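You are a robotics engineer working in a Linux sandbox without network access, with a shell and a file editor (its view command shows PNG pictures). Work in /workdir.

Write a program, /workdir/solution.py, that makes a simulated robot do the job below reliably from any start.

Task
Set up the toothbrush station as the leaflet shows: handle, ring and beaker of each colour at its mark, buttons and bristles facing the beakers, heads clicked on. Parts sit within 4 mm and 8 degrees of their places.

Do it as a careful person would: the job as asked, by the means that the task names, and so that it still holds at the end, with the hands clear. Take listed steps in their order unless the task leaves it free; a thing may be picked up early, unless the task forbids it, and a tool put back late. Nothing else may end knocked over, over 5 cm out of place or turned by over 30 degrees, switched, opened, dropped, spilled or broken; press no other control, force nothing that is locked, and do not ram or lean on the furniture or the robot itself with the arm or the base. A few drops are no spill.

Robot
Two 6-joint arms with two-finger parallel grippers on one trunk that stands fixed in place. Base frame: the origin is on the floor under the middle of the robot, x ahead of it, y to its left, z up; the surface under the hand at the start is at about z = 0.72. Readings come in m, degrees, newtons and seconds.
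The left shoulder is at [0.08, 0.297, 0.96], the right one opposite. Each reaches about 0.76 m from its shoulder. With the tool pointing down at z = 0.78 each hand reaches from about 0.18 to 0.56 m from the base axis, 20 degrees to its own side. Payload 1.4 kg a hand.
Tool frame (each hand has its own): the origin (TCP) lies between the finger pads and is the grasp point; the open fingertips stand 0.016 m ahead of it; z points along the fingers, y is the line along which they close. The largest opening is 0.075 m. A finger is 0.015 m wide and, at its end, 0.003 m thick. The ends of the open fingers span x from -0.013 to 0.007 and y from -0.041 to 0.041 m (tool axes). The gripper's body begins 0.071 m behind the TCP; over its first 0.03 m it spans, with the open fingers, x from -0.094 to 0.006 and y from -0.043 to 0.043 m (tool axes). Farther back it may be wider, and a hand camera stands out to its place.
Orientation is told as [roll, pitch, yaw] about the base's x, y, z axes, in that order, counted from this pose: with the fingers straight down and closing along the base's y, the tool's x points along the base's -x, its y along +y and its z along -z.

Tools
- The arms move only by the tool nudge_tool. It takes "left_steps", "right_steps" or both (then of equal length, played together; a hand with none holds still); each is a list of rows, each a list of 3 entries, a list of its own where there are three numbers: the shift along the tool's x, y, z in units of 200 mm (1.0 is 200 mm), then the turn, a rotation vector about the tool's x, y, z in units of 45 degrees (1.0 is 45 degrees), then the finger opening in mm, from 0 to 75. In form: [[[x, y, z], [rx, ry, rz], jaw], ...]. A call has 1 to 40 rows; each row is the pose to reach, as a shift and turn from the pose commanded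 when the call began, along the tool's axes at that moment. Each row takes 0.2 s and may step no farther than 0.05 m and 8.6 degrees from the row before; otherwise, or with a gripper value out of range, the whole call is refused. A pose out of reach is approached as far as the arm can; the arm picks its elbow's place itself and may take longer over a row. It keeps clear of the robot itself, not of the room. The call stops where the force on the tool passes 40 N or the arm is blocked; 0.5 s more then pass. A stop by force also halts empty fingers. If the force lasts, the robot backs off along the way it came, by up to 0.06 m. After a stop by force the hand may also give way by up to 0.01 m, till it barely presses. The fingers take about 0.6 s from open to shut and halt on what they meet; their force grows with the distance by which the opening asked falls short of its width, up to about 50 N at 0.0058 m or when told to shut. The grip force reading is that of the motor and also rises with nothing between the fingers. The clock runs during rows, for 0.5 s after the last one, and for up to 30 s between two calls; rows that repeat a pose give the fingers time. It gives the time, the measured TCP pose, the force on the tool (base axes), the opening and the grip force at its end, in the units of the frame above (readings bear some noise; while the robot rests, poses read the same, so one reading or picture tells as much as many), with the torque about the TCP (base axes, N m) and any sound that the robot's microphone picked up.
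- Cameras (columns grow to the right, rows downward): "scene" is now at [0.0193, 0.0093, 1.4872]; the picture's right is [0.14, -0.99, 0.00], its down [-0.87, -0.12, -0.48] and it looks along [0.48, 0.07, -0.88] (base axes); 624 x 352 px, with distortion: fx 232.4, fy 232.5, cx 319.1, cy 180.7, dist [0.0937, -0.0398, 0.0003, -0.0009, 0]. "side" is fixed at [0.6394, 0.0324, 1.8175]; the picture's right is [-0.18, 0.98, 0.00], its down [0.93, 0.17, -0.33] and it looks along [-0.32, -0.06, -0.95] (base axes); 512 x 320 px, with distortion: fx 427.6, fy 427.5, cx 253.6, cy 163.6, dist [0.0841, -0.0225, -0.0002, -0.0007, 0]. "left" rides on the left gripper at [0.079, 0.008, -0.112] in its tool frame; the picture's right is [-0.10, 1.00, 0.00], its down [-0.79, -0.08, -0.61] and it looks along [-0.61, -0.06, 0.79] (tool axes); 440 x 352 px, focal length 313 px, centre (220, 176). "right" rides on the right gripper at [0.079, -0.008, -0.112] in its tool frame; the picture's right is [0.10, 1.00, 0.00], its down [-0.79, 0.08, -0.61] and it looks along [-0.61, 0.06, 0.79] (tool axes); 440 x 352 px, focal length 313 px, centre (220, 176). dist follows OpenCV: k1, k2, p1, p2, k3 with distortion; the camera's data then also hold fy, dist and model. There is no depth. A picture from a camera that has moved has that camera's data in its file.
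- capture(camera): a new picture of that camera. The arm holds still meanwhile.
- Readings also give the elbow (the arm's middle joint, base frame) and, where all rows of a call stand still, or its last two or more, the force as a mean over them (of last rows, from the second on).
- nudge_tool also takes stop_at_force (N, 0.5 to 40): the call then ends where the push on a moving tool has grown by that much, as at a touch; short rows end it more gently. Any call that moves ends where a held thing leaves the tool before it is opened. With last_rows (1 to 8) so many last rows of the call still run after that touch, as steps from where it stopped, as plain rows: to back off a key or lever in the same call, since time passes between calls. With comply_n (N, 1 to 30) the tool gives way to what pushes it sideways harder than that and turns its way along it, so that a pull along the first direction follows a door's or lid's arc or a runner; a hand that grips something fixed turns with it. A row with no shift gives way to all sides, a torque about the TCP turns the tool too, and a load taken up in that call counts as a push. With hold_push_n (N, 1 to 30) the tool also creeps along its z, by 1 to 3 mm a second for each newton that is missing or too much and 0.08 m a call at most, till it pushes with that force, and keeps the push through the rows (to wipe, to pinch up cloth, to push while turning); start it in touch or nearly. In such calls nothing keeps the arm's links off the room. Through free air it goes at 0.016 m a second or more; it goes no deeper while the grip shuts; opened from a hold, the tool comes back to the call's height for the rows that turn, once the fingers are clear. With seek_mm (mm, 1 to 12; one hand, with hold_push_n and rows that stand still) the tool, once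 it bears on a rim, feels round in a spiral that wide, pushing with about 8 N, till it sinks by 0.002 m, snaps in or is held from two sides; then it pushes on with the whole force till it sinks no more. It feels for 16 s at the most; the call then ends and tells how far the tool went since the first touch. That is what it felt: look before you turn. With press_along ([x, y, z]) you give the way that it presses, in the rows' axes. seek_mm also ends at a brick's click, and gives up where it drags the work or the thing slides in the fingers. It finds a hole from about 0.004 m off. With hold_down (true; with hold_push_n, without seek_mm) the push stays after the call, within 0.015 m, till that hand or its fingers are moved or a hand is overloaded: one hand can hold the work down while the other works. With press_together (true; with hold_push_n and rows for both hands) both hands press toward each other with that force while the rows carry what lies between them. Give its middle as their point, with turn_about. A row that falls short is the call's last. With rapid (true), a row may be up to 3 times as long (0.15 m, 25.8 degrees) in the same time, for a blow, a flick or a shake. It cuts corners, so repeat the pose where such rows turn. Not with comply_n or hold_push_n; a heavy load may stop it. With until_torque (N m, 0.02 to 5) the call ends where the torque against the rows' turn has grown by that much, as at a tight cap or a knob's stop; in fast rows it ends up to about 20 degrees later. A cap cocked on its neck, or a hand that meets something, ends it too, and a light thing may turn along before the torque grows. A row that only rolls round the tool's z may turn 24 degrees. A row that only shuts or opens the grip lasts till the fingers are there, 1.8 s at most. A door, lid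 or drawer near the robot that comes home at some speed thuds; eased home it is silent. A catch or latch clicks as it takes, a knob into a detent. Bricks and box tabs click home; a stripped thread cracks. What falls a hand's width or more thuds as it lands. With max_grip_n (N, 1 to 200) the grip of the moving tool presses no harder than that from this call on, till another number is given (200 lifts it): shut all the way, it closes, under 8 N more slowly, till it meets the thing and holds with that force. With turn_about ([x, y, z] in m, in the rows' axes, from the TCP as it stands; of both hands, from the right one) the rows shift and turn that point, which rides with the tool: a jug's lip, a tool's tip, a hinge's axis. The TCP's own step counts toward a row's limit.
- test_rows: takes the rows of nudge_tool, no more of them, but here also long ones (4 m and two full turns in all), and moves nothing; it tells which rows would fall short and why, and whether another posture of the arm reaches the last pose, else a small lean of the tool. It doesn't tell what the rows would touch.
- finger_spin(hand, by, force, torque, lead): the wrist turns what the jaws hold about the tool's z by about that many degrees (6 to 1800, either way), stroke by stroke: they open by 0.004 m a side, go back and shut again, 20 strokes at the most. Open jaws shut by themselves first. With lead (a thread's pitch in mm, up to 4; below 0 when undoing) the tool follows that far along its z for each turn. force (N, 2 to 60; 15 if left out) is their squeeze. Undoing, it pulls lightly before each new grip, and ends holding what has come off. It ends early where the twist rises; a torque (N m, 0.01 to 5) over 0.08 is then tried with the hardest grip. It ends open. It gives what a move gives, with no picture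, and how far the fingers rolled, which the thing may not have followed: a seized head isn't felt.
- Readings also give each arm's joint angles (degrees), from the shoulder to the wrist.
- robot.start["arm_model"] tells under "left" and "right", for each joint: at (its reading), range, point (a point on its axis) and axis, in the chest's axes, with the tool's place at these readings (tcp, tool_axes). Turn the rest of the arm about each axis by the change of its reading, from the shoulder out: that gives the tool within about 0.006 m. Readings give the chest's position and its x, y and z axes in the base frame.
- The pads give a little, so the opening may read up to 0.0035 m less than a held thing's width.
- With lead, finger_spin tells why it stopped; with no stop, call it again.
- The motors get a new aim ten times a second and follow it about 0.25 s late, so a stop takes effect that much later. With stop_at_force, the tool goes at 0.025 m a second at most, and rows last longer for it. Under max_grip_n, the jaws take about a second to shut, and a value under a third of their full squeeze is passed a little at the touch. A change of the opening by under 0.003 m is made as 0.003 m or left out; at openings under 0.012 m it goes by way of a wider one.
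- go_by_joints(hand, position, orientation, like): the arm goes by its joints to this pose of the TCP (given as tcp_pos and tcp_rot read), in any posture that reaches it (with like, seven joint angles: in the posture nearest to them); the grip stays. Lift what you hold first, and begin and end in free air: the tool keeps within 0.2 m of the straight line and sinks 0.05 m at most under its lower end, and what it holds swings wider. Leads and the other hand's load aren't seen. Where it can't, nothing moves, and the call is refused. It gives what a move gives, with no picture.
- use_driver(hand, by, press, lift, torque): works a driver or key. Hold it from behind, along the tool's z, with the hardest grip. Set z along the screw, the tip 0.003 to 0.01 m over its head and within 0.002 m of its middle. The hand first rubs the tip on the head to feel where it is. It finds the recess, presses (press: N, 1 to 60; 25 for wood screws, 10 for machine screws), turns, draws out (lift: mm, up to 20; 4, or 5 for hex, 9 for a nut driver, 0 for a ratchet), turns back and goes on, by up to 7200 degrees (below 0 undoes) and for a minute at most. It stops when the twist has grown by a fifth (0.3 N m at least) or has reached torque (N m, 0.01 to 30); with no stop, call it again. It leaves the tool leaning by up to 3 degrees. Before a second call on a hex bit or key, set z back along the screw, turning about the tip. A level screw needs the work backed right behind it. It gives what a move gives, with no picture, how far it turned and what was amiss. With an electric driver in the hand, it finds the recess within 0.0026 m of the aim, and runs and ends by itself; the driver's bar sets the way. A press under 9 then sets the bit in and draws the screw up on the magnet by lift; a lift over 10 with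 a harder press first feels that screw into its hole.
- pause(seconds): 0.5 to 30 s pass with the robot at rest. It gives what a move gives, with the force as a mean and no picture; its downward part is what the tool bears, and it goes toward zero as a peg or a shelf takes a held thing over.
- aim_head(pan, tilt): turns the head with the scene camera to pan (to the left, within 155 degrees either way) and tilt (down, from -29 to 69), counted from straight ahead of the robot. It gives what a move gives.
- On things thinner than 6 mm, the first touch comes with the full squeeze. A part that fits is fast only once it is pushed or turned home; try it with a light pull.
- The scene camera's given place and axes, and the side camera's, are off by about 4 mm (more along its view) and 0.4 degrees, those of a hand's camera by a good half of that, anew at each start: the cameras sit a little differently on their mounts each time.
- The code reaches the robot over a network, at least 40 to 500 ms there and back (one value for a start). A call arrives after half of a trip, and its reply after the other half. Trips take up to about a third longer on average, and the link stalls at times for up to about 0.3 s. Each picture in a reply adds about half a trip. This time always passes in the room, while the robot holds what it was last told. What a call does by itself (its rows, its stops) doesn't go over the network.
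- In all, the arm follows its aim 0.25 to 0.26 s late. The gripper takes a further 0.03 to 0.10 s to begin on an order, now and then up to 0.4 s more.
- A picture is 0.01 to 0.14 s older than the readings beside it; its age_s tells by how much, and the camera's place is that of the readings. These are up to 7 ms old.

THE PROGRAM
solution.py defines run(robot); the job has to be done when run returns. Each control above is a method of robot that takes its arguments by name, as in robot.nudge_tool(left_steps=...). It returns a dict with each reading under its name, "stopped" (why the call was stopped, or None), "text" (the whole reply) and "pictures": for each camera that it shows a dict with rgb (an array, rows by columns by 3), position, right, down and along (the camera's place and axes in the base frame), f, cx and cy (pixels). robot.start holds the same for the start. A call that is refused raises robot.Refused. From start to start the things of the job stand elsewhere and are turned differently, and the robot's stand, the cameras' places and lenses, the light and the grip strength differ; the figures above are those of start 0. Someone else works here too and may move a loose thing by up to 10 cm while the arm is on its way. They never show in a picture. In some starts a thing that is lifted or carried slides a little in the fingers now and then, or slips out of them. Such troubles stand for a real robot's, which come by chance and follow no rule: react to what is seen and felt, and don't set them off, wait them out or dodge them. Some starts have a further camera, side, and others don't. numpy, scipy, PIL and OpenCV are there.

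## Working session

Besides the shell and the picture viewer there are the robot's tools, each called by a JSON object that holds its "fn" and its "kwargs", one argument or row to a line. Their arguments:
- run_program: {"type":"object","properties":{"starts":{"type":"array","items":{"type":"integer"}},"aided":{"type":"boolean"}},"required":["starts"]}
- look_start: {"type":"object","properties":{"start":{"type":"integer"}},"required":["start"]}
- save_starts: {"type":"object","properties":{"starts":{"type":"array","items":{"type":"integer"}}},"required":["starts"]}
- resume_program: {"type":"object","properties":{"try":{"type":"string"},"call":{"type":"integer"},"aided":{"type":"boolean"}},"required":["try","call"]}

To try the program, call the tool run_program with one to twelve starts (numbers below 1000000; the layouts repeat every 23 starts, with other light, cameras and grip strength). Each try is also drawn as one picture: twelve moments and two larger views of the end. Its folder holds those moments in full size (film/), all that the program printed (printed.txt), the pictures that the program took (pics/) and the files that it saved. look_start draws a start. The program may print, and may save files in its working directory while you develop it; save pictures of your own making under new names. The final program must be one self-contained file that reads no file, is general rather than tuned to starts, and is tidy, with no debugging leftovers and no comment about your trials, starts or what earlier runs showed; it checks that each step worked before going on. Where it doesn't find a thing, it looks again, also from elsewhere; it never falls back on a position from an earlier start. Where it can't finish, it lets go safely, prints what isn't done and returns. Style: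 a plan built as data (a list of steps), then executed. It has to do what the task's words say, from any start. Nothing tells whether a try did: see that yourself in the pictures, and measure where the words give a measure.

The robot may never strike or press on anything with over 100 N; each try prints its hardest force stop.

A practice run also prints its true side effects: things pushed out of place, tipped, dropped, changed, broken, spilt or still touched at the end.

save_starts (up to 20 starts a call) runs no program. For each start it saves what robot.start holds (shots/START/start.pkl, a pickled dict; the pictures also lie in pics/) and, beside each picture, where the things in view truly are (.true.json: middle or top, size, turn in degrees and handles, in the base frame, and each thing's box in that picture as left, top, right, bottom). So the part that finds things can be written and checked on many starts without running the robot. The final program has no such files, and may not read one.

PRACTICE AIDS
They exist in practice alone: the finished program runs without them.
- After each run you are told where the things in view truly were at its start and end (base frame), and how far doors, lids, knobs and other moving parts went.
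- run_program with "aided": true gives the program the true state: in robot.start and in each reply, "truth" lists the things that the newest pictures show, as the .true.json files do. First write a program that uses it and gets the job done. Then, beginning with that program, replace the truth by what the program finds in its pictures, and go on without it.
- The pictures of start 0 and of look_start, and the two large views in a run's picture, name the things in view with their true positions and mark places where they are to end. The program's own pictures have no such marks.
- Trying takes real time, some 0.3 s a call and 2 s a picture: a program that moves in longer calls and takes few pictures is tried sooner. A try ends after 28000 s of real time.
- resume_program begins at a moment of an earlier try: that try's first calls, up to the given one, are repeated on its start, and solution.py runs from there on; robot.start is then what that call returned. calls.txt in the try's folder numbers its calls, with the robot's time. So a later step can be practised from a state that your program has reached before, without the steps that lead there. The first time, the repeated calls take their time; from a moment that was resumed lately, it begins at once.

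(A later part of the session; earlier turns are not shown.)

View /workdir/v/a.png

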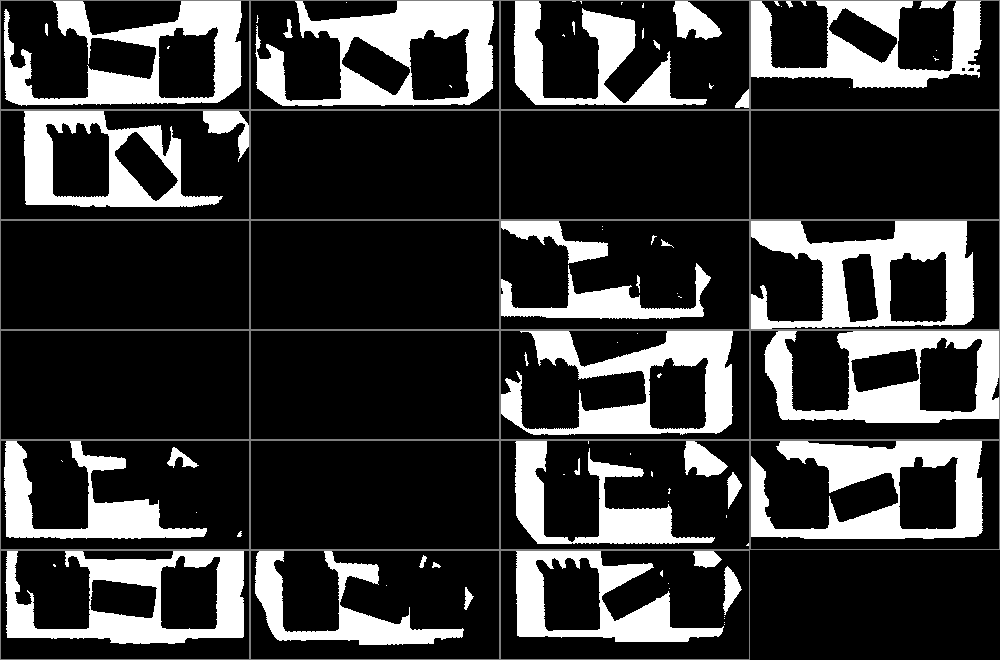

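```bash
cd /workdir; ls; wc -l src/*.py; cat src/a_geometry.py src/b_shapes.py
```

```text
anakin.py
anastep.py
dev.py
devlib.py
fitbase.py
kin.py
pics
runs
shots
showlog.py
solution.py
src
start0
t1.py
t2.py
t3.py
t4.py
v
view.py
  168 src/a_geometry.py
  162 src/b_shapes.py
  155 src/c_belief.py
  268 src/d_vision.py
  204 src/e_arm.py
  151 src/f_cell.py
 1108 total
"""Sets up the toothbrush station with two soft arms.

The arms' readings are several degrees and millimetres off, so the program keeps one Kalman
filter over the arms' errors and the poses of all parts, and feeds it with the outlines that the
two hand cameras see. One hand carries a part while the other watches it from the side.

Lengths are in mm. Poses are 4 x 4 matrices. A small motion is a rotation vector (radians)
followed by a shift. A part's frame has its origin at its foot, z up and -y to its front.
"""
import itertools

import cv2
import numpy as np
from scipy.spatial import ConvexHull
from scipy.spatial.distance import cdist
from scipy.spatial.transform import Rotation

TABLE = 720.
DEG = np.pi / 180
UP = np.array([0., 0., 1.])


# ---------------------------------------------------------------------------- geometry

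def unit(vectors):
    return vectors / (np.linalg.norm(vectors, axis=-1, keepdims=True) + 1e-12)


def dot(a, b):
    return (a * b).sum(-1)


def wrap(degrees):
    return (degrees + 180) % 360 - 180


def ramp(value, low, high):
    return np.clip((value - low) / (high - low), 0, 1)


def grid(*ranges):
    """All combinations of the given values, one in each row."""
    return np.stack(np.meshgrid(*ranges, indexing='ij'), -1).reshape(-1, len(ranges)).astype(float)


def frame(position=(0, 0, 0), axes=np.eye(3)):
    position, axes = np.asarray(position, float), np.asarray(axes, float)
    pose = np.zeros(np.broadcast_shapes(position.shape[:-1], axes.shape[:-2]) + (4, 4))
    pose[..., :3, :3], pose[..., :3, 3], pose[..., 3, 3] = axes, position, 1
    return pose


def shift(x=0., y=0., z=0.):
    return frame(np.stack(np.broadcast_arrays(x, y, z), -1))


def rotation(vectors):
    vectors = np.asarray(vectors, float)
    matrices = Rotation.from_rotvec(vectors.reshape(-1, 3)).as_matrix()
    return matrices.reshape(vectors.shape[:-1] + (3, 3))


def turn(degrees, axis=UP):
    return frame(axes=rotation(np.asarray(degrees, float)[..., None] * DEG * np.asarray(axis)))


def motion(small):
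    return frame(small[..., 3:], rotation(small[..., :3]))


def inverse(pose):
    axes = np.swapaxes(pose[..., :3, :3], -1, -2)
    return frame(-(axes @ pose[..., :3, 3:])[..., 0], axes)


def between(start, end):
    """The small motion, in the axes of start, that leads to end."""
    pose = inverse(start) @ end
    return np.r_[Rotation.from_matrix(pose[:3, :3]).as_rotvec(), pose[:3, 3]]


def carry(pose, points):
    return points @ np.swapaxes(pose[..., :3, :3], -1, -2) + pose[..., None, :3, 3]


def adjoint(pose):
    """Turns a small motion in the axes of pose into a twist in the outer axes."""
    axes = pose[:3, :3]
    return np.block([[axes, np.zeros((3, 3))], [np.cross(pose[:3, 3], axes.T).T, axes]])


def heading(pose):
    return np.degrees(np.arctan2(pose[..., 1, 0], pose[..., 0, 0]))


def lean(pose):
    return np.degrees(np.arccos(np.clip(pose[..., 2, 2], -1, 1)))


def upright(pose):
    return frame(pose[:3, 3]) @ turn(heading(pose))


def sigmas(tilt, yaw, flat, height):
    """Standard deviations of a small motion, from degrees and mm."""
    return np.array([tilt * DEG, tilt * DEG, yaw * DEG, flat, flat, height])


# ---------------------------------------------------------------------------- arm kinematics

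FINGERS_DOWN = frame(axes=np.diag([-1., 1., -1.]))
SHOULDER = np.array([60., 300., 960.])
SHOULDER_OFFSET, UPPER_ARM, FOREARM, WRIST_LINK, ELBOW_ZERO = 20., 264., 252.2, 74.2, 13.77
WRIST_IN_TOOL = np.array([[-43.8, 0., -166.2]])
JOINT_RANGES = np.array([[-148, 148], [-88, 118], [ELBOW_ZERO + 10, 175], [-88, 88], [15, 165],
                         [-118, 118]])


def hand_pose(position, yaw, tilt):
    """The tool with its fingers tilted from straight down toward the direction yaw."""
    return frame(position) @ turn(yaw) @ turn(tilt, (0, -1, 0)) @ FINGERS_DOWN


def solve_arm(side, tool):
    """Joint angles, points on the joints' axes and those axes; side is 1 left and -1 right."""
    root = SHOULDER * [1, side, 1]
    wrist = carry(tool, WRIST_IN_TOOL)[..., 0, :]
    out = unit((wrist - root) * [1, 1, 0])
    across = np.cross(UP, out)
    fingers, back = tool[..., :3, 2], -tool[..., :3, 0]
    aside = dot(fingers, across)
    link = unit(fingers - aside[..., None] * across)
    shoulder, knuckle = root + SHOULDER_OFFSET * out, wrist - WRIST_LINK * link
    far, high = dot(knuckle - shoulder, out), (knuckle - shoulder)[..., 2]
    cosine = (far ** 2 + high ** 2 - UPPER_ARM ** 2 - FOREARM ** 2) / (2 * UPPER_ARM * FOREARM)
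    bend = np.arccos(np.clip(cosine, -1, 1)) - np.maximum(cosine - 1, 0) * 2
    pitch = np.arctan2(far, high) - np.arctan2(FOREARM * np.sin(bend),
                                               UPPER_ARM + FOREARM * np.cos(bend))
    total = np.arctan2(dot(link, out), link[..., 2]) % (2 * np.pi)
    hinge = np.cross(link, across)
    roll = np.arctan2(dot(np.cross(back, hinge), fingers), dot(hinge, back))
    elbow = shoulder + UPPER_ARM * (np.sin(pitch)[..., None] * out + np.cos(pitch)[..., None] * UP)
    angles = np.degrees(np.stack([-side * np.arctan2(out[..., 1], out[..., 0]), pitch, bend,
                                  total - pitch - bend, side * np.arcsin(aside), side * roll], -1))
    angles += [0, 0, ELBOW_ZERO, -ELBOW_ZERO, 90, 0]
    points = np.stack(np.broadcast_arrays(root, shoulder, elbow, knuckle, wrist, wrist), -2)
    axes = np.stack(np.broadcast_arrays(-side * UP, across, across, across, side * hinge,
                                        -side * fingers), -2)
    return angles, points, axes


def joint_slack(side, tool):
    """Degrees left to the nearest joint limit; below zero the pose is out of reach."""
    angles = solve_arm(side, tool)[0]
    return np.minimum(angles - JOINT_RANGES[:, 0], JOINT_RANGES[:, 1] - angles).min(-1)


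def gravity_torques(tool, points, axes):
    """Rough torques (N m) of the arm's own weight about its joints."""
    centres = [points[..., 1:3, :].mean(-2), points[..., 2:4, :].mean(-2), points[..., 4, :],
               carry(tool, np.array([[-40., 0., -90.]]))[..., 0, :]]
    torques = np.zeros(points.shape[:-1])
    for first_beyond, centre, mass in zip((2, 3, 4, 6), centres, (.9, 1., .5, .7)):
        moment = dot(np.cross(centre[..., None, :] - points, -9.8e-3 * mass * UP), axes)
        torques[..., :first_beyond] += moment[..., :first_beyond]
    return torques


# ---------------------------------------------------------------------------- shapes

class Solid:
    """A convex piece of one colour; one with a window shows only through that other piece."""

    def __init__(self, colour, points, window=None):
        self.colour, self.window = colour, window
        self.points = points = np.asarray(points, float)
        hull = ConvexHull(points)
        self.planes = np.unique(hull.equations.round(5), axis=0)
        self.low, self.high = points.min(0), points.max(0)
        self.centre = (self.low + self.high) / 2
        self.radius = np.linalg.norm(points - self.centre, axis=1).max()
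        self.inner = points.mean(0)
        face, corner = np.nonzero(hull.neighbors > np.arange(len(hull.neighbors))[:, None])
        normals = hull.equations[np.c_[face, hull.neighbors[face, corner]], :3]
        ends = points[hull.simplices[face[:, None], (corner[:, None] + [1, 2]) % 3]]
        sharp = dot(normals[:, 0], normals[:, 1]) < .9999
        self.edges, self.edge_normals = ends[sharp], normals[sharp]

    def distance(self, points):
        """At most the distance to the surface; below zero inside."""
        return (points @ self.planes[:, :3].T + self.planes[:, 3]).max(-1)

    def entry(self, eye, rays):
        """How far along each ray the piece begins; infinite where the ray misses it."""
        slopes = rays @ self.planes[:, :3].T
        crossings = -(self.planes[:, :3] @ eye + self.planes[:, 3]) / (slopes + 1e-12)
        enter = np.where(slopes < 0, crossings, -np.inf).max(1)
        leave = np.where(slopes < 0, np.inf, crossings).min(1)
        return np.where((enter < leave) & (enter > 0), enter, np.inf)


def spread_along(edges, counts):
    """Evenly spaced points on line segments, and the segment of each."""
    owner = np.repeat(np.arange(len(edges)), counts)
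    share = (np.arange(len(owner)) - (np.cumsum(counts) - counts)[owner] + .5) / counts[owner]
    return edges[owner, 0] + share[:, None] * (edges[owner, 1] - edges[owner, 0]), owner


class Shape:
    """A rigid set of convex pieces, with a cloud of surface points for clearance checks."""

    def __init__(self, solids):
        self.solids = solids
        edges = np.concatenate([solid.edges for solid in solids])
        lengths = np.linalg.norm(edges[:, 1] - edges[:, 0], axis=1)
        cloud = np.r_[edges[:, 0], spread_along(edges, np.ceil(lengths / 3).astype(int))[0]]
        self.cloud = cloud[np.unique(np.round(cloud / 5), axis=0, return_index=True)[1]]
        self.corners = np.concatenate([solid.points for solid in solids])
        self.low, self.high = self.corners.min(0), self.corners.max(0)
        self.centre = (self.low + self.high) / 2


def lathe(levels, x=0., y=0.):
    """Corner points of a round body, from (height, radius) pairs."""
    angles = (np.arange(32) + .5) * np.pi / 16
    return np.array([(x + r * np.cos(a), y + r * np.sin(a), z) for z, r in levels for a in angles])


def box(xs, ys, zs):
    return grid(xs, ys, zs)


def bevelled(levels):
    """Corner points of a bar with cut corners, from (height, half width, half depth, cut)."""
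    return np.array([(sx * (a - dx), sy * (b - dy), z) for z, a, b, cut in levels
                     for sx, sy in grid((-1, 1), (-1, 1)) for dx, dy in ((cut, 0), (0, cut))])


BRUSH_COLOURS = ('blue', 'pink', 'green', 'yellow')
MARK_X = dict(zip(BRUSH_COLOURS, (-111., -37., 37., 111.)), mint=-74., sand=0., orange=74.)
POCKET_Y, RECESS_Y, BLOCK_FRONT = 40., -28., 18.
BASE_HALF = np.array([148., 62.])
PLATE_TOP, BLOCK_TOP, SEAT_Z = 16., 34., 10.
SHOULDER_Z, COLLAR_TOP, SHAFT_TOP = 118., 125., 143.
RING_HEIGHT = 8.


def base_shape():
    xs = (-BASE_HALF[0], BASE_HALF[0])
    solids = [Solid('white', box(xs, (-BASE_HALF[1], BASE_HALF[1]), (2.5, PLATE_TOP))),
              Solid('white', box(xs, (BLOCK_FRONT, BASE_HALF[1]), (PLATE_TOP, BLOCK_TOP)))]
    film = (BLOCK_TOP - .1, BLOCK_TOP + .05)
    for colour, x in MARK_X.items():
        if colour not in BRUSH_COLOURS:
            solids.append(Solid('hole', lathe([(z, 13.5) for z in film], x, POCKET_Y)))
            continue
        recess = Solid('hole', lathe([(PLATE_TOP - .1, 25), (PLATE_TOP + .05, 25)], x, RECESS_Y))
        solids += [recess,
                   Solid(colour, lathe([(SEAT_Z, 20), (SEAT_Z + .1, 20)], x, RECESS_Y), recess),
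                   Solid(colour, box((x - 12, x + 12), (20.3, 27.3), film)),
                   Solid('hole', box((x - 12.35, x + 12.35), (POCKET_Y - 10.3, POCKET_Y + 10.3), film))]
    return Shape(solids)


def handle_shape(colour):
    button = lathe([(9.8, 5.), (11., 5.)])[:, [0, 2, 1]] * [1, -1, 1] + [0, 0, 85.]
    return Shape([Solid(colour, bevelled([(0, 12, 10, 4), (SHOULDER_Z - 2, 12, 10, 4),
                                          (SHOULDER_Z, 10.5, 8.5, 3)])),
                  Solid('white', button),
                  Solid('white', lathe([(SHOULDER_Z, 5.), (COLLAR_TOP, 5.)])),
                  Solid(None, lathe([(COLLAR_TOP, 2.2), (SHAFT_TOP, 2.2)]))])


def ring_shape(colour):
    return Shape([Solid(colour, lathe([(0, 9.5), (RING_HEIGHT, 9.5)]))])


def head_shape():
    return Shape([Solid('white', lathe([(0, 6.), (10, 6.5), (20, 5.5), (36, 3.2)])),
                  Solid('white', lathe([(36, 3.2), (47, 3.)])),
                  Solid('white', box((-5, 5), (-2.5, 2.5), (47, 70))),
                  Solid(None, box((-4.5, 4.5), (-13, -2.5), (49, 68)))])


def dispenser_shape(colour):
    return Shape([Solid('white', lathe([(0, 13), (28, 13)])),
                  Solid(colour, lathe([(28, 13), (85, 13)])),
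                  Solid('white', lathe([(85, 13), (90, 13)])),
                  Solid('white', lathe([(90, 11), (106, 11), (108, 9)]))])


def timer_shape():
    return Shape([Solid('cork', lathe([(0, 13), (6, 13)])),
                  Solid('sand', lathe([(8, 8), (20, 8), (30, 3)])),
                  Solid('cork', lathe([(76, 13), (82, 13)]))])


def beaker_shape(colour):
    return Shape([Solid(colour, lathe([(0, 24), (78, 26)]))])


def finger_shape(side):
    """A finger in the tool's axes, with its pad at y = 0."""
    tip = [(5.9, 0, 14.7), (5.9, 3, 14.7), (-6.5, -.1, 14.1), (-6.5, 1.5, 14.1)]
    kink = [(4.5, .5, -7.5), (4.5, 7.5, -7.5), (-24.6, .5, -7.5), (-24.6, 6, -7.5)]
    knee = [(6.2, 3, -45), (6.2, 21, -45), (-56.1, 1.6, -45), (-56.1, 17, -45)]
    root = [(6.6, 24, -53), *box((-72, 9), (4, 24), (-66,))]
    return Shape([Solid(colour, np.array(points) * [1, side, 1]) for colour, points in
                  (('dark', tip + kink), ('dark', kink + knee), (None, knee + root))])


def camera_mount(side):
    along, right = unit(np.array([-.6088, -.060 * side, .791])), np.array([-.098 * side, .9952, 0])
    down = unit(np.cross(along, right))
    return frame((79.5, 7.8 * side, -112), np.c_[np.cross(down, along), down, along])


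def palm_shape(side):
    """The gripper's body, its motor, the camera and its stalk, in the tool's axes."""
    camera = carry(camera_mount(side), box((-15, 15), (-15, 15), (-28, -.5)))
    stalk = np.r_[box((70, 85), (-12, 12), (-145, -125)), box((-15,), (-12, 12), (-150, -130))]
    return Shape([Solid(None, box((-94, 9), (-48, 48), (-101, -64))),
                  Solid(None, lathe([(-200, 34), (-101, 34)], -44)),
                  Solid(None, camera), Solid(None, stalk)])


def rack_shape():
    return Shape([Solid(None, box((-31, 31), (-19, 19), (0, 20)))])
```

```bash
cd /workdir; cat src/c_belief.py src/d_vision.py
```

```text
# ---------------------------------------------------------------------------- estimation

class Belief:
    """An error-state Kalman filter over the arms' errors and the poses of all bodies."""

    def __init__(self, size=400):
        self.error, self.covariance = np.zeros(size), np.zeros((size, size))
        self.used, self.members = 0, []

    def claim(self, member, deviations):
        slot = slice(self.used, self.used + len(deviations))
        self.used = slot.stop
        self.covariance[slot, slot] = np.diag(np.square(deviations))
        self.members.append(member)
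        return slot

    def fuse(self, sensitivity, information, pull):
        """Takes in a measurement of sensitivity @ error, given in information form."""
        cross = self.covariance @ sensitivity.T
        gain = cross @ np.linalg.inv(np.eye(len(pull)) + information @ sensitivity @ cross)
        self.covariance -= gain @ information @ cross.T
        self.covariance = (self.covariance + self.covariance.T) / 2
        change = gain @ pull
        for member in self.members:
            member.correct(change[member.slot])


class Body:
    """A rigid body whose pose is estimated relative to a parent (None is the room)."""

    def __init__(self, belief, parent, local, deviations, shape=None, name=''):
        self.belief, self.parent, self.local, self.shape, self.name = (belief, parent, local,
                                                                       shape, name)
        self.slot = belief.claim(self, deviations)

    @property
    def pose(self):
        return self.parent.pose @ self.local if self.parent else self.local

    def correct(self, change):
        self.local = self.local @ motion(change)

    def sensitivity(self):
        """How the filter's errors move this body, as twists in the room's axes."""
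        twists = self.parent.sensitivity() if self.parent else np.zeros((6, len(self.belief.error)))
        twists[:, self.slot] += adjoint(self.pose)
        return twists

    def against(self, other):
        """How the filter's errors move this body relative to another, in its own axes."""
        twists = self.sensitivity() - (other.sensitivity() if other else 0)
        return adjoint(inverse(self.pose)) @ twists

    def doubt(self, other):
        sensitivity = self.against(other)
        return sensitivity @ self.belief.covariance @ sensitivity.T

    def loosen(self, deviations, about=(0, 0, 0)):
        """Allows for an unknown motion about a point of the body."""
        spread = adjoint(frame(about)) * deviations
        self.belief.covariance[self.slot, self.slot] += spread @ spread.T

    def attach(self, parent):
        """Lets the body move with another parent from now on."""
        change = np.eye(len(self.belief.error))
        change[self.slot] = self.against(parent)
        self.belief.covariance = change @ self.belief.covariance @ change.T
        self.local = inverse(parent.pose) @ self.pose if parent else self.pose
        self.parent = parent

    def restart(self, parent, local, deviations):
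        """Forgets what was known about the body."""
        self.parent, self.local = parent, local
        self.belief.covariance[self.slot], self.belief.covariance[:, self.slot] = 0, 0
        self.loosen(deviations)

    def assume(self, other, pose, deviations):
        """Takes in that the body is at pose; axes with an infinite deviation stay free."""
        information = np.diag(1 / np.square(deviations))
        self.belief.fuse(self.against(other), information, information @ between(self.pose, pose))


class Tool:
    """Where a hand truly is: its reading, bent by joint offsets, sag and the stand's error."""

    OFFSETS, SAG, STAND, PLAY = slice(0, 6), slice(6, 12), slice(12, 18), slice(18, 24)
    PLAY_SIZE = np.array([.15 * DEG] * 3 + [.7] * 3)
    PLAY_LENGTH = 90.

    def __init__(self, belief, side, reading):
        self.belief, self.side, self.reading, self.parent = belief, side, reading, None
        self.errors = np.zeros(24)
        self.slot = belief.claim(self, np.r_[np.array([1.2, 1.2, 1.2, 2.5, 2.5, 2.5]) * DEG,
                                             np.array([0, .1, .2, 1.2, 1.5, .5]) * DEG,
                                             [1.2 * DEG] * 3, [6.] * 3, self.PLAY_SIZE])
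        self.stand = frame(SHOULDER * [1, side, 1])
        self.pose = self.true_pose(reading)

    def true_pose(self, reading):
        _, points, axes = solve_arm(self.side, reading)
        torques = gravity_torques(reading, points, axes)
        bends = self.errors[self.OFFSETS] + self.errors[self.SAG] * torques
        joints = frame(points, rotation(axes * bends[..., None])) @ frame(-points)
        pose = reading @ motion(self.errors[self.PLAY])
        for joint in reversed(range(6)):
            pose = joints[..., joint, :, :] @ pose
        return self.stand @ motion(self.errors[self.STAND]) @ inverse(self.stand) @ pose

    def reading_for(self, pose):
        """The reading at which the hand truly is at pose."""
        reading = pose
        for _ in range(4):
            reading = reading @ inverse(self.true_pose(reading)) @ pose
        return reading

    def correct(self, change):
        self.errors = self.errors + change
        self.pose = self.true_pose(self.reading)

    def sensitivity(self):
        _, points, axes = solve_arm(self.side, self.reading)
        joints = np.c_[axes, np.cross(points, axes)].T
        twists = np.zeros((6, len(self.belief.error)))
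        twists[:, self.slot] = np.c_[joints, joints * gravity_torques(self.reading, points, axes),
                                     adjoint(self.stand), adjoint(self.pose)]
        return twists

    def read(self, reading):
        """Follows a new reading; the part of the error that no model explains fades on the way."""
        way = between(self.reading, reading)
        way = np.linalg.norm(way[3:]) + 200 * np.linalg.norm(way[:3])
        self.reading = reading
        self.fade(np.exp(-way / self.PLAY_LENGTH))

    def fade(self, kept, size=1.):
        play = slice(self.slot.start + self.PLAY.start, self.slot.stop)
        covariance = self.belief.covariance
        covariance[play] *= kept
        covariance[:, play] *= kept
        covariance[play, play] += np.diag((1 - kept ** 2) * (size * self.PLAY_SIZE) ** 2)
        self.errors[self.PLAY] *= kept
        self.pose = self.true_pose(self.reading)


class Fixture(Body):
    """A body that sits at an exactly known pose on its parent."""

    def __init__(self, belief, parent, local, shape=None, name=''):
        self.belief, self.parent, self.local, self.shape, self.name = (belief, parent, local,
                                                                       shape, name)

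    def sensitivity(self):
        return self.parent.sensitivity() if self.parent else np.zeros((6, len(self.belief.error)))


# ---------------------------------------------------------------------------- vision

# hue and its tolerance, the range of saturation, and the range of brightness as a share of white
COLOURS = {
    'blue': (209, 14, .42, 1.1, .14, 2), 'pink': (343, 20, .24, 1.1, .2, 2),
    'green': (132, 26, .24, 1.1, .14, 2), 'yellow': (48, 8, .56, 1.1, .2, 2),
    'mint': (171, 12, .42, 1.1, .14, 2), 'orange': (25, 7, .60, 1.1, .2, 2),
    'sand': (268, 30, .16, 1.1, .14, 2), 'cork': (31, 9, .28, .66, .25, 2),
    'wood': (35, 10, .27, .66, .25, 2), 'white': (0, 999, -.1, .17, .42, 2),
    'dark': (0, 999, -.1, .45, -.1, .45), 'hole': (0, 999, -.1, .3, -.1, 2),
}
NEUTRAL = ('white', 'dark', 'hole')
LOOK_GAP = 1.6


def likeness(rgb, colour):
    """From 0 to 1, how much white-balanced pixels look like a colour."""
    hue, tolerance, pale, vivid, dim, bright = COLOURS[colour]
    hsv = cv2.cvtColor(np.float32(rgb).reshape(-1, 1, 3), cv2.COLOR_RGB2HSV).reshape(rgb.shape)
    return (ramp(abs(wrap(hsv[..., 0] - hue)), 1.3 * tolerance, .7 * tolerance)
            * ramp(hsv[..., 1], pale - .05, pale + .05) * ramp(hsv[..., 1], vivid + .05, vivid - .05)
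            * ramp(hsv[..., 2], dim - .05, dim + .05) * ramp(hsv[..., 2], bright + .05, bright - .05))


def pick_pixels(image, pixels, border=cv2.BORDER_CONSTANT):
    flat = np.float32(pixels).reshape(-1, 2)
    padded = np.zeros((-(-len(flat) // 1024) * 1024 + 1024, 2), np.float32)
    padded[:len(flat)] = flat
    values = cv2.remap(image, padded.reshape(-1, 1024, 2), None, cv2.INTER_LINEAR, borderMode=border)
    return values.reshape((-1,) + image.shape[2:])[:len(flat)].reshape(
        pixels.shape[:-1] + image.shape[2:])


def picture_pose(picture):
    axes = np.array([picture['right'], picture['down'], picture['along']]).T
    return frame(np.array(picture['position']) * 1000, Rotation.from_matrix(axes).as_matrix())


class View:
    """One picture, with the camera body that took it and the bodies that may show in it."""

    def __init__(self, picture, camera, white, bodies):
        rgb = picture['rgb']
        self.focal, self.middle = picture['f'], np.array([picture['cx'], picture['cy']]) - .5
        if 'dist' in picture:
            lens = np.array([[self.focal, 0, self.middle[0]], [0, self.focal, self.middle[1]],
                             [0, 0, 1]])
            rgb = cv2.undistort(rgb, lens, np.array(picture['dist']))
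        self.rgb = cv2.GaussianBlur(np.float32(rgb / white), (0, 0), .6)
        self.size = np.array(rgb.shape[1::-1])
        self.camera, self.bodies, self.maps = camera, bodies, {}

    def project(self, pose, points):
        seen = carry(inverse(self.camera.pose) @ pose, points)
        return seen[..., :2] / np.maximum(seen[..., 2:], 1) * self.focal + self.middle

    def rays(self, pixels):
        rays = np.c_[(pixels - self.middle) / self.focal, np.ones(len(pixels))]
        return unit(rays) @ self.camera.pose[:3, :3].T

    def within(self, pixels, margin=4):
        return ((pixels > margin) & (pixels < self.size - 1 - margin)).all(-1)

    def cast(self, pixels, body, pose):
        """The first piece that each pixel shows, its body and its distance, with body at pose."""
        eye, rays = self.camera.pose[:3, 3], self.rays(pixels)
        depth = np.full(len(pixels), np.inf)
        pieces, owners = np.full(len(pixels), None), np.full(len(pixels), None)
        for other in {*self.bodies, body}:
            back = inverse(pose if other is body else other.pose)
            local_eye, local_rays = back[:3, :3] @ eye + back[:3, 3], rays @ back[:3, :3].T
            for solid in other.shape.solids:
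                toward = solid.centre - local_eye
                if solid.window or toward @ toward < solid.radius ** 2:
                    continue
                near = np.nonzero(local_rays @ toward > np.sqrt(toward @ toward - solid.radius ** 2))[0]
                if len(near):
                    entry = solid.entry(local_eye, local_rays[near])
                    nearer = entry < depth[near]
                    hit = near[nearer]
                    depth[hit], pieces[hit], owners[hit] = entry[nearer], solid, other
        return pieces, owners, depth

    def contour(self, body, pose, spacing):
        """Points on the pieces' silhouettes, the outward normals there, and their pieces."""
        eye = (inverse(pose) @ self.camera.pose)[:3, 3]
        found = []
        for solid in body.shape.solids:
            facing = dot(solid.edge_normals, (eye - solid.edges[:, 0])[:, None]) > 0
            edges = solid.edges[facing[:, 0] != facing[:, 1]]
            if solid.colour is None or not len(edges):
                continue
            ends = self.project(pose, edges.reshape(-1, 3)).reshape(-1, 2, 2)
            lengths = np.minimum(np.linalg.norm(ends[:, 1] - ends[:, 0], axis=1), 600) / spacing
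            counts = np.diff(np.round(np.r_[0, np.cumsum(lengths)])).astype(int)
            points, owner = spread_along(edges, counts)
            normals = unit(np.cross(edges[:, 1] - edges[:, 0], edges[:, 0] - eye))[owner]
            normals *= np.sign(dot(normals, points - solid.inner))[:, None]
            found.append((points, normals, np.full(len(points), solid)))
        return [np.concatenate(column) for column in zip(*found)]

    def outline(self, body, pose, spacing=3.):
        """The part of the contour that should show in this picture."""
        points, normals, solids = self.contour(body, pose, spacing)
        relative = inverse(self.camera.pose) @ pose
        seen, pixels = carry(relative, points), self.project(pose, points)
        outward = unit((normals @ relative[:3, :3].T)[:, :2])
        keep = np.nonzero(self.within(pixels) & (seen[:, 2] > 30))[0]
        probes = np.r_[pixels[keep] - LOOK_GAP * outward[keep], pixels[keep] + LOOK_GAP * outward[keep]]
        pieces, owners, depth = (np.split(a, 2) for a in self.cast(probes, body, pose))
        distance = np.linalg.norm(seen[keep], axis=1)
        shows = np.zeros(len(keep), bool)
        for k, solid in enumerate(solids[keep]):
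            inside, outside, own = pieces[0][k], pieces[1][k], owners[1][k] is body
            if solid.window:
                shows[k] = inside is solid.window and outside is solid.window
            elif inside is solid and owners[0][k] is body:
                merges = outside and (outside.colour in (solid.colour, None) if own else
                                      outside.colour == solid.colour not in NEUTRAL)
                shows[k] = not merges and (own or depth[1][k] > distance[k] - 6)
        keep = keep[shows]
        return points[keep], normals[keep], solids[keep], pixels[keep], outward[keep]

    def find_edges(self, solids, pixels, outward, reach):
        """For each outline point the best colour step across it, and how sure that step is."""
        steps = np.arange(-reach - 2.5, reach + 2.6, .5)
        line = pixels[:, None] + steps[:, None] * outward[:, None]
        aside = outward[:, None, ::-1] * [1, -1]
        profile = sum(pick_pixels(self.rgb, line + k * aside, cv2.BORDER_REPLICATE)
                      for k in (-1, 0, 1)) / 3
        colours = np.array([solid.colour for solid in solids])
        alike = np.zeros(profile.shape[:2])
        for colour in set(colours):
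            alike[colours == colour] = likeness(profile[colours == colour], colour)
        inner, outer = profile[:, :-8], profile[:, 8:]
        change = profile[:, 5:-3] - profile[:, 3:-5]
        tinted = ~np.isin(colours, NEUTRAL)[:, None]
        shading = unit(inner) * dot(change, unit(inner))[..., None]
        strength = np.linalg.norm(change - .75 * tinted[..., None] * shading, axis=-1)
        fitting = alike[:, :-8] * (1 - np.where(tinted, .9, .6) * alike[:, 8:])
        holes = colours == 'hole'
        fitting[holes] = (alike[:, 8:] * (change.sum(-1) > 0) * (outer.min(-1) > .4))[holes]
        peaks = (strength[:, 1:-1] >= strength[:, :-2]) & (strength[:, 1:-1] > strength[:, 2:])
        merit = (fitting * strength / (strength + .03))[:, 1:-1] * peaks * (strength[:, 1:-1] > .012)
        places = steps[5:-5]
        rows, best = np.arange(len(pixels)), (merit * np.exp(-(places / reach) ** 2)).argmax(1)
        before, at, after = (strength[rows, best + k] for k in range(3))
        offset = places[best] + .25 * np.clip((before - after) / (before - 2 * at + after - 1e-9), -1, 1)
        return pixels + offset[:, None] * outward, ramp(merit[rows, best], .03, .35)

    def track(self, body, guess, doubt):
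        """Fits the body's outline to the picture, from a small motion guess off its pose.

        Gives the fitted motion, the measurement in information form, the number of outline
        points that should show, and the share of them that lie on an edge.
        """
        home, state = body.pose, np.r_[guess, 0, 0, 0]
        prior = np.zeros((9, 9))
        prior[:6, :6], prior[6:, 6:] = np.linalg.inv(doubt), np.diag([1 / .25 ** 2, 100, 100])
        for reach in (5., 3.5, 2.5, 2.):
            points, normals, solids, pixels, outward = self.outline(body, home @ motion(state[:6]))
            if len(points) < 8:
                return Fit(state[:6], None, None, len(points), 0.)
            edges, sure = self.find_edges(solids, pixels, outward, reach)
            for _ in range(3):
                pose = home @ motion(state[:6])
                relative = inverse(self.camera.pose) @ pose
                gain = self.focal / carry(relative, points)[:, 2] / np.linalg.norm(
                    (normals @ relative[:3, :3].T)[:, :2], axis=1)
                slopes = np.c_[gain[:, None] * np.c_[np.cross(points, normals), normals],
                               np.ones(len(points)), outward]
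                misses = dot(edges - self.project(pose, points), outward) - slopes[:, 6:] @ state[6:]
                weights = sure / (1 + (misses / (reach / 4)) ** 2) ** 2 / (
                    .6 ** 2 * max(1, len(points) / 150))
                information = slopes.T @ (slopes * weights[:, None])
                pull = slopes.T @ (weights * misses) + information @ state
                state = np.linalg.solve(information + prior, pull)
        share = np.mean((sure > .3) & (abs(misses) < 1))
        folded = information[:6, 6:] @ np.linalg.inv(information[6:, 6:] + prior[6:, 6:])
        return Fit(state[:6], information[:6, :6] - folded @ information[6:, :6],
                   pull[:6] - folded @ pull[6:], len(points), share)

    def evidence(self, colour, body):
        """A map from -1 to 1 for a colour, zero where a gripper or a known look-alike shows."""
        if (colour, body) not in self.maps:
            evidence = np.float32(2 * likeness(self.rgb, colour) - 1)
            for other in self.bodies:
                for solid in other.shape.solids if other is not body else ():
                    in_front = isinstance(other, Fixture) and other.parent is self.camera.parent is not None
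                    if in_front or solid.colour == colour:
                        self.paint(evidence, other.pose, solid, 0)
            self.maps[colour, body] = cv2.GaussianBlur(evidence, (0, 0), 1.)
        return self.maps[colour, body]

    def paint(self, image, pose, solid, value):
        if (carry(inverse(self.camera.pose) @ pose, solid.points)[:, 2] > 15).all():
            corners = np.int32(np.clip(self.project(pose, solid.points), -4000, 4000).round())
            cv2.fillConvexPoly(image, cv2.convexHull(corners), value)

    def scores(self, body, pose, candidates, occluded=True):
        """How well the colours just inside and outside the outline agree at poses near pose."""
        bodies, self.bodies = self.bodies, self.bodies if occluded else []
        points, normals, solids, _, _ = self.outline(body, pose, 2.)
        self.bodies = bodies
        useful = np.nonzero([solid.colour != 'hole' for solid in solids])[0]
        useful = useful[::max(1, len(useful) // 60)]
        total = np.zeros(len(candidates))
        colours = np.array([solid.colour for solid in solids[useful]])
        for colour in set(colours):
            these = useful[colours == colour]
            distance = np.linalg.norm(carry(pose, points[these]) - self.camera.pose[:3, 3], axis=1)
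            gap = normals[these] * np.clip(2.2 * distance / self.focal, 1.5, 4)[:, None]
            inside, outside = (pick_pixels(self.evidence(colour, body),
                                           self.project(candidates, points[these] + sign * gap))
                               for sign in (-1, 1))
            total += np.minimum(inside, (inside - outside) / 2).sum(1)
        return total / max(len(useful), 10)

    def search(self, body, doubt, rounds=3):
        """The small motion, drawn from the doubt, at which the body's colours agree best."""
        random = np.random.default_rng(0)
        root, home = np.linalg.cholesky(doubt), body.pose
        draws = random.normal(size=(2500, 6)) * 1.4
        for size in .35 * .45 ** np.arange(rounds):
            merit = self.scores(body, home, home @ motion(draws @ root.T))
            merit -= .004 * dot(draws, draws)
            best = draws[np.argsort(-merit)[:12]]
            draws = np.r_[best, np.repeat(best, 50, 0) + random.normal(size=(600, 6)) * size]
        return root @ best[0]

    def sightings(self, body, poses, most):
        """The best few of many poses, apart from each other, by a quick test of the colours."""
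        keys = [solid for solid in body.shape.solids if solid.colour not in (*NEUTRAL, None, 'cork')]
        keys = keys or [solid for solid in body.shape.solids if solid.colour][:2]
        merit = np.zeros(len(poses))
        weights = np.array([solid.radius ** 2 for solid in keys])
        for solid, weight in zip(keys, weights / weights.sum()):
            size, evidence = solid.high - solid.low, self.evidence(solid.colour, body)
            spine = carry(poses, solid.centre + np.outer([-.35, 0, .35], size * UP))
            aside = unit(np.cross(spine - self.camera.pose[:3, 3], poses[:, None, :3, 2]))
            middle, left, right = (
                pick_pixels(evidence, self.project(np.eye(4), spine + k * aside * (size[0] * .6 + 3)))
                for k in (0, -1, 1))
            merit += weight * (np.minimum(middle, middle * .5 - (left + right) / 4)).mean(1)
        found = []
        while len(found) < most and merit.max() > .12:
            found.append(poses[merit.argmax()])
            apart = np.linalg.norm(poses[:, :3] - found[-1][:3], axis=1) @ [40, 40, 40, 1]
            merit[apart < 28] = -1
        return found

    def white_of(self, base):
        """The colour of the base's bare top, or None where too little of it shows."""
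        points = grid(np.linspace(-140, 140, 29), (-57, 6, 57), (PLATE_TOP,))
        points[points[:, 1] > BLOCK_FRONT, 2] = BLOCK_TOP
        pixels = self.project(base.pose, points)
        pixels = pixels[self.within(pixels)]
        bare = [owner is base and piece.colour == 'white'
                for piece, owner, _ in zip(*self.cast(pixels, base, base.pose))]
        return np.median(pick_pixels(self.rgb, pixels[bare]), 0) if sum(bare) > 12 else None


class Fit:
    def __init__(self, small, information, pull, count, share):
        self.small, self.information, self.pull = small, information, pull
        self.count, self.share = count, share
```

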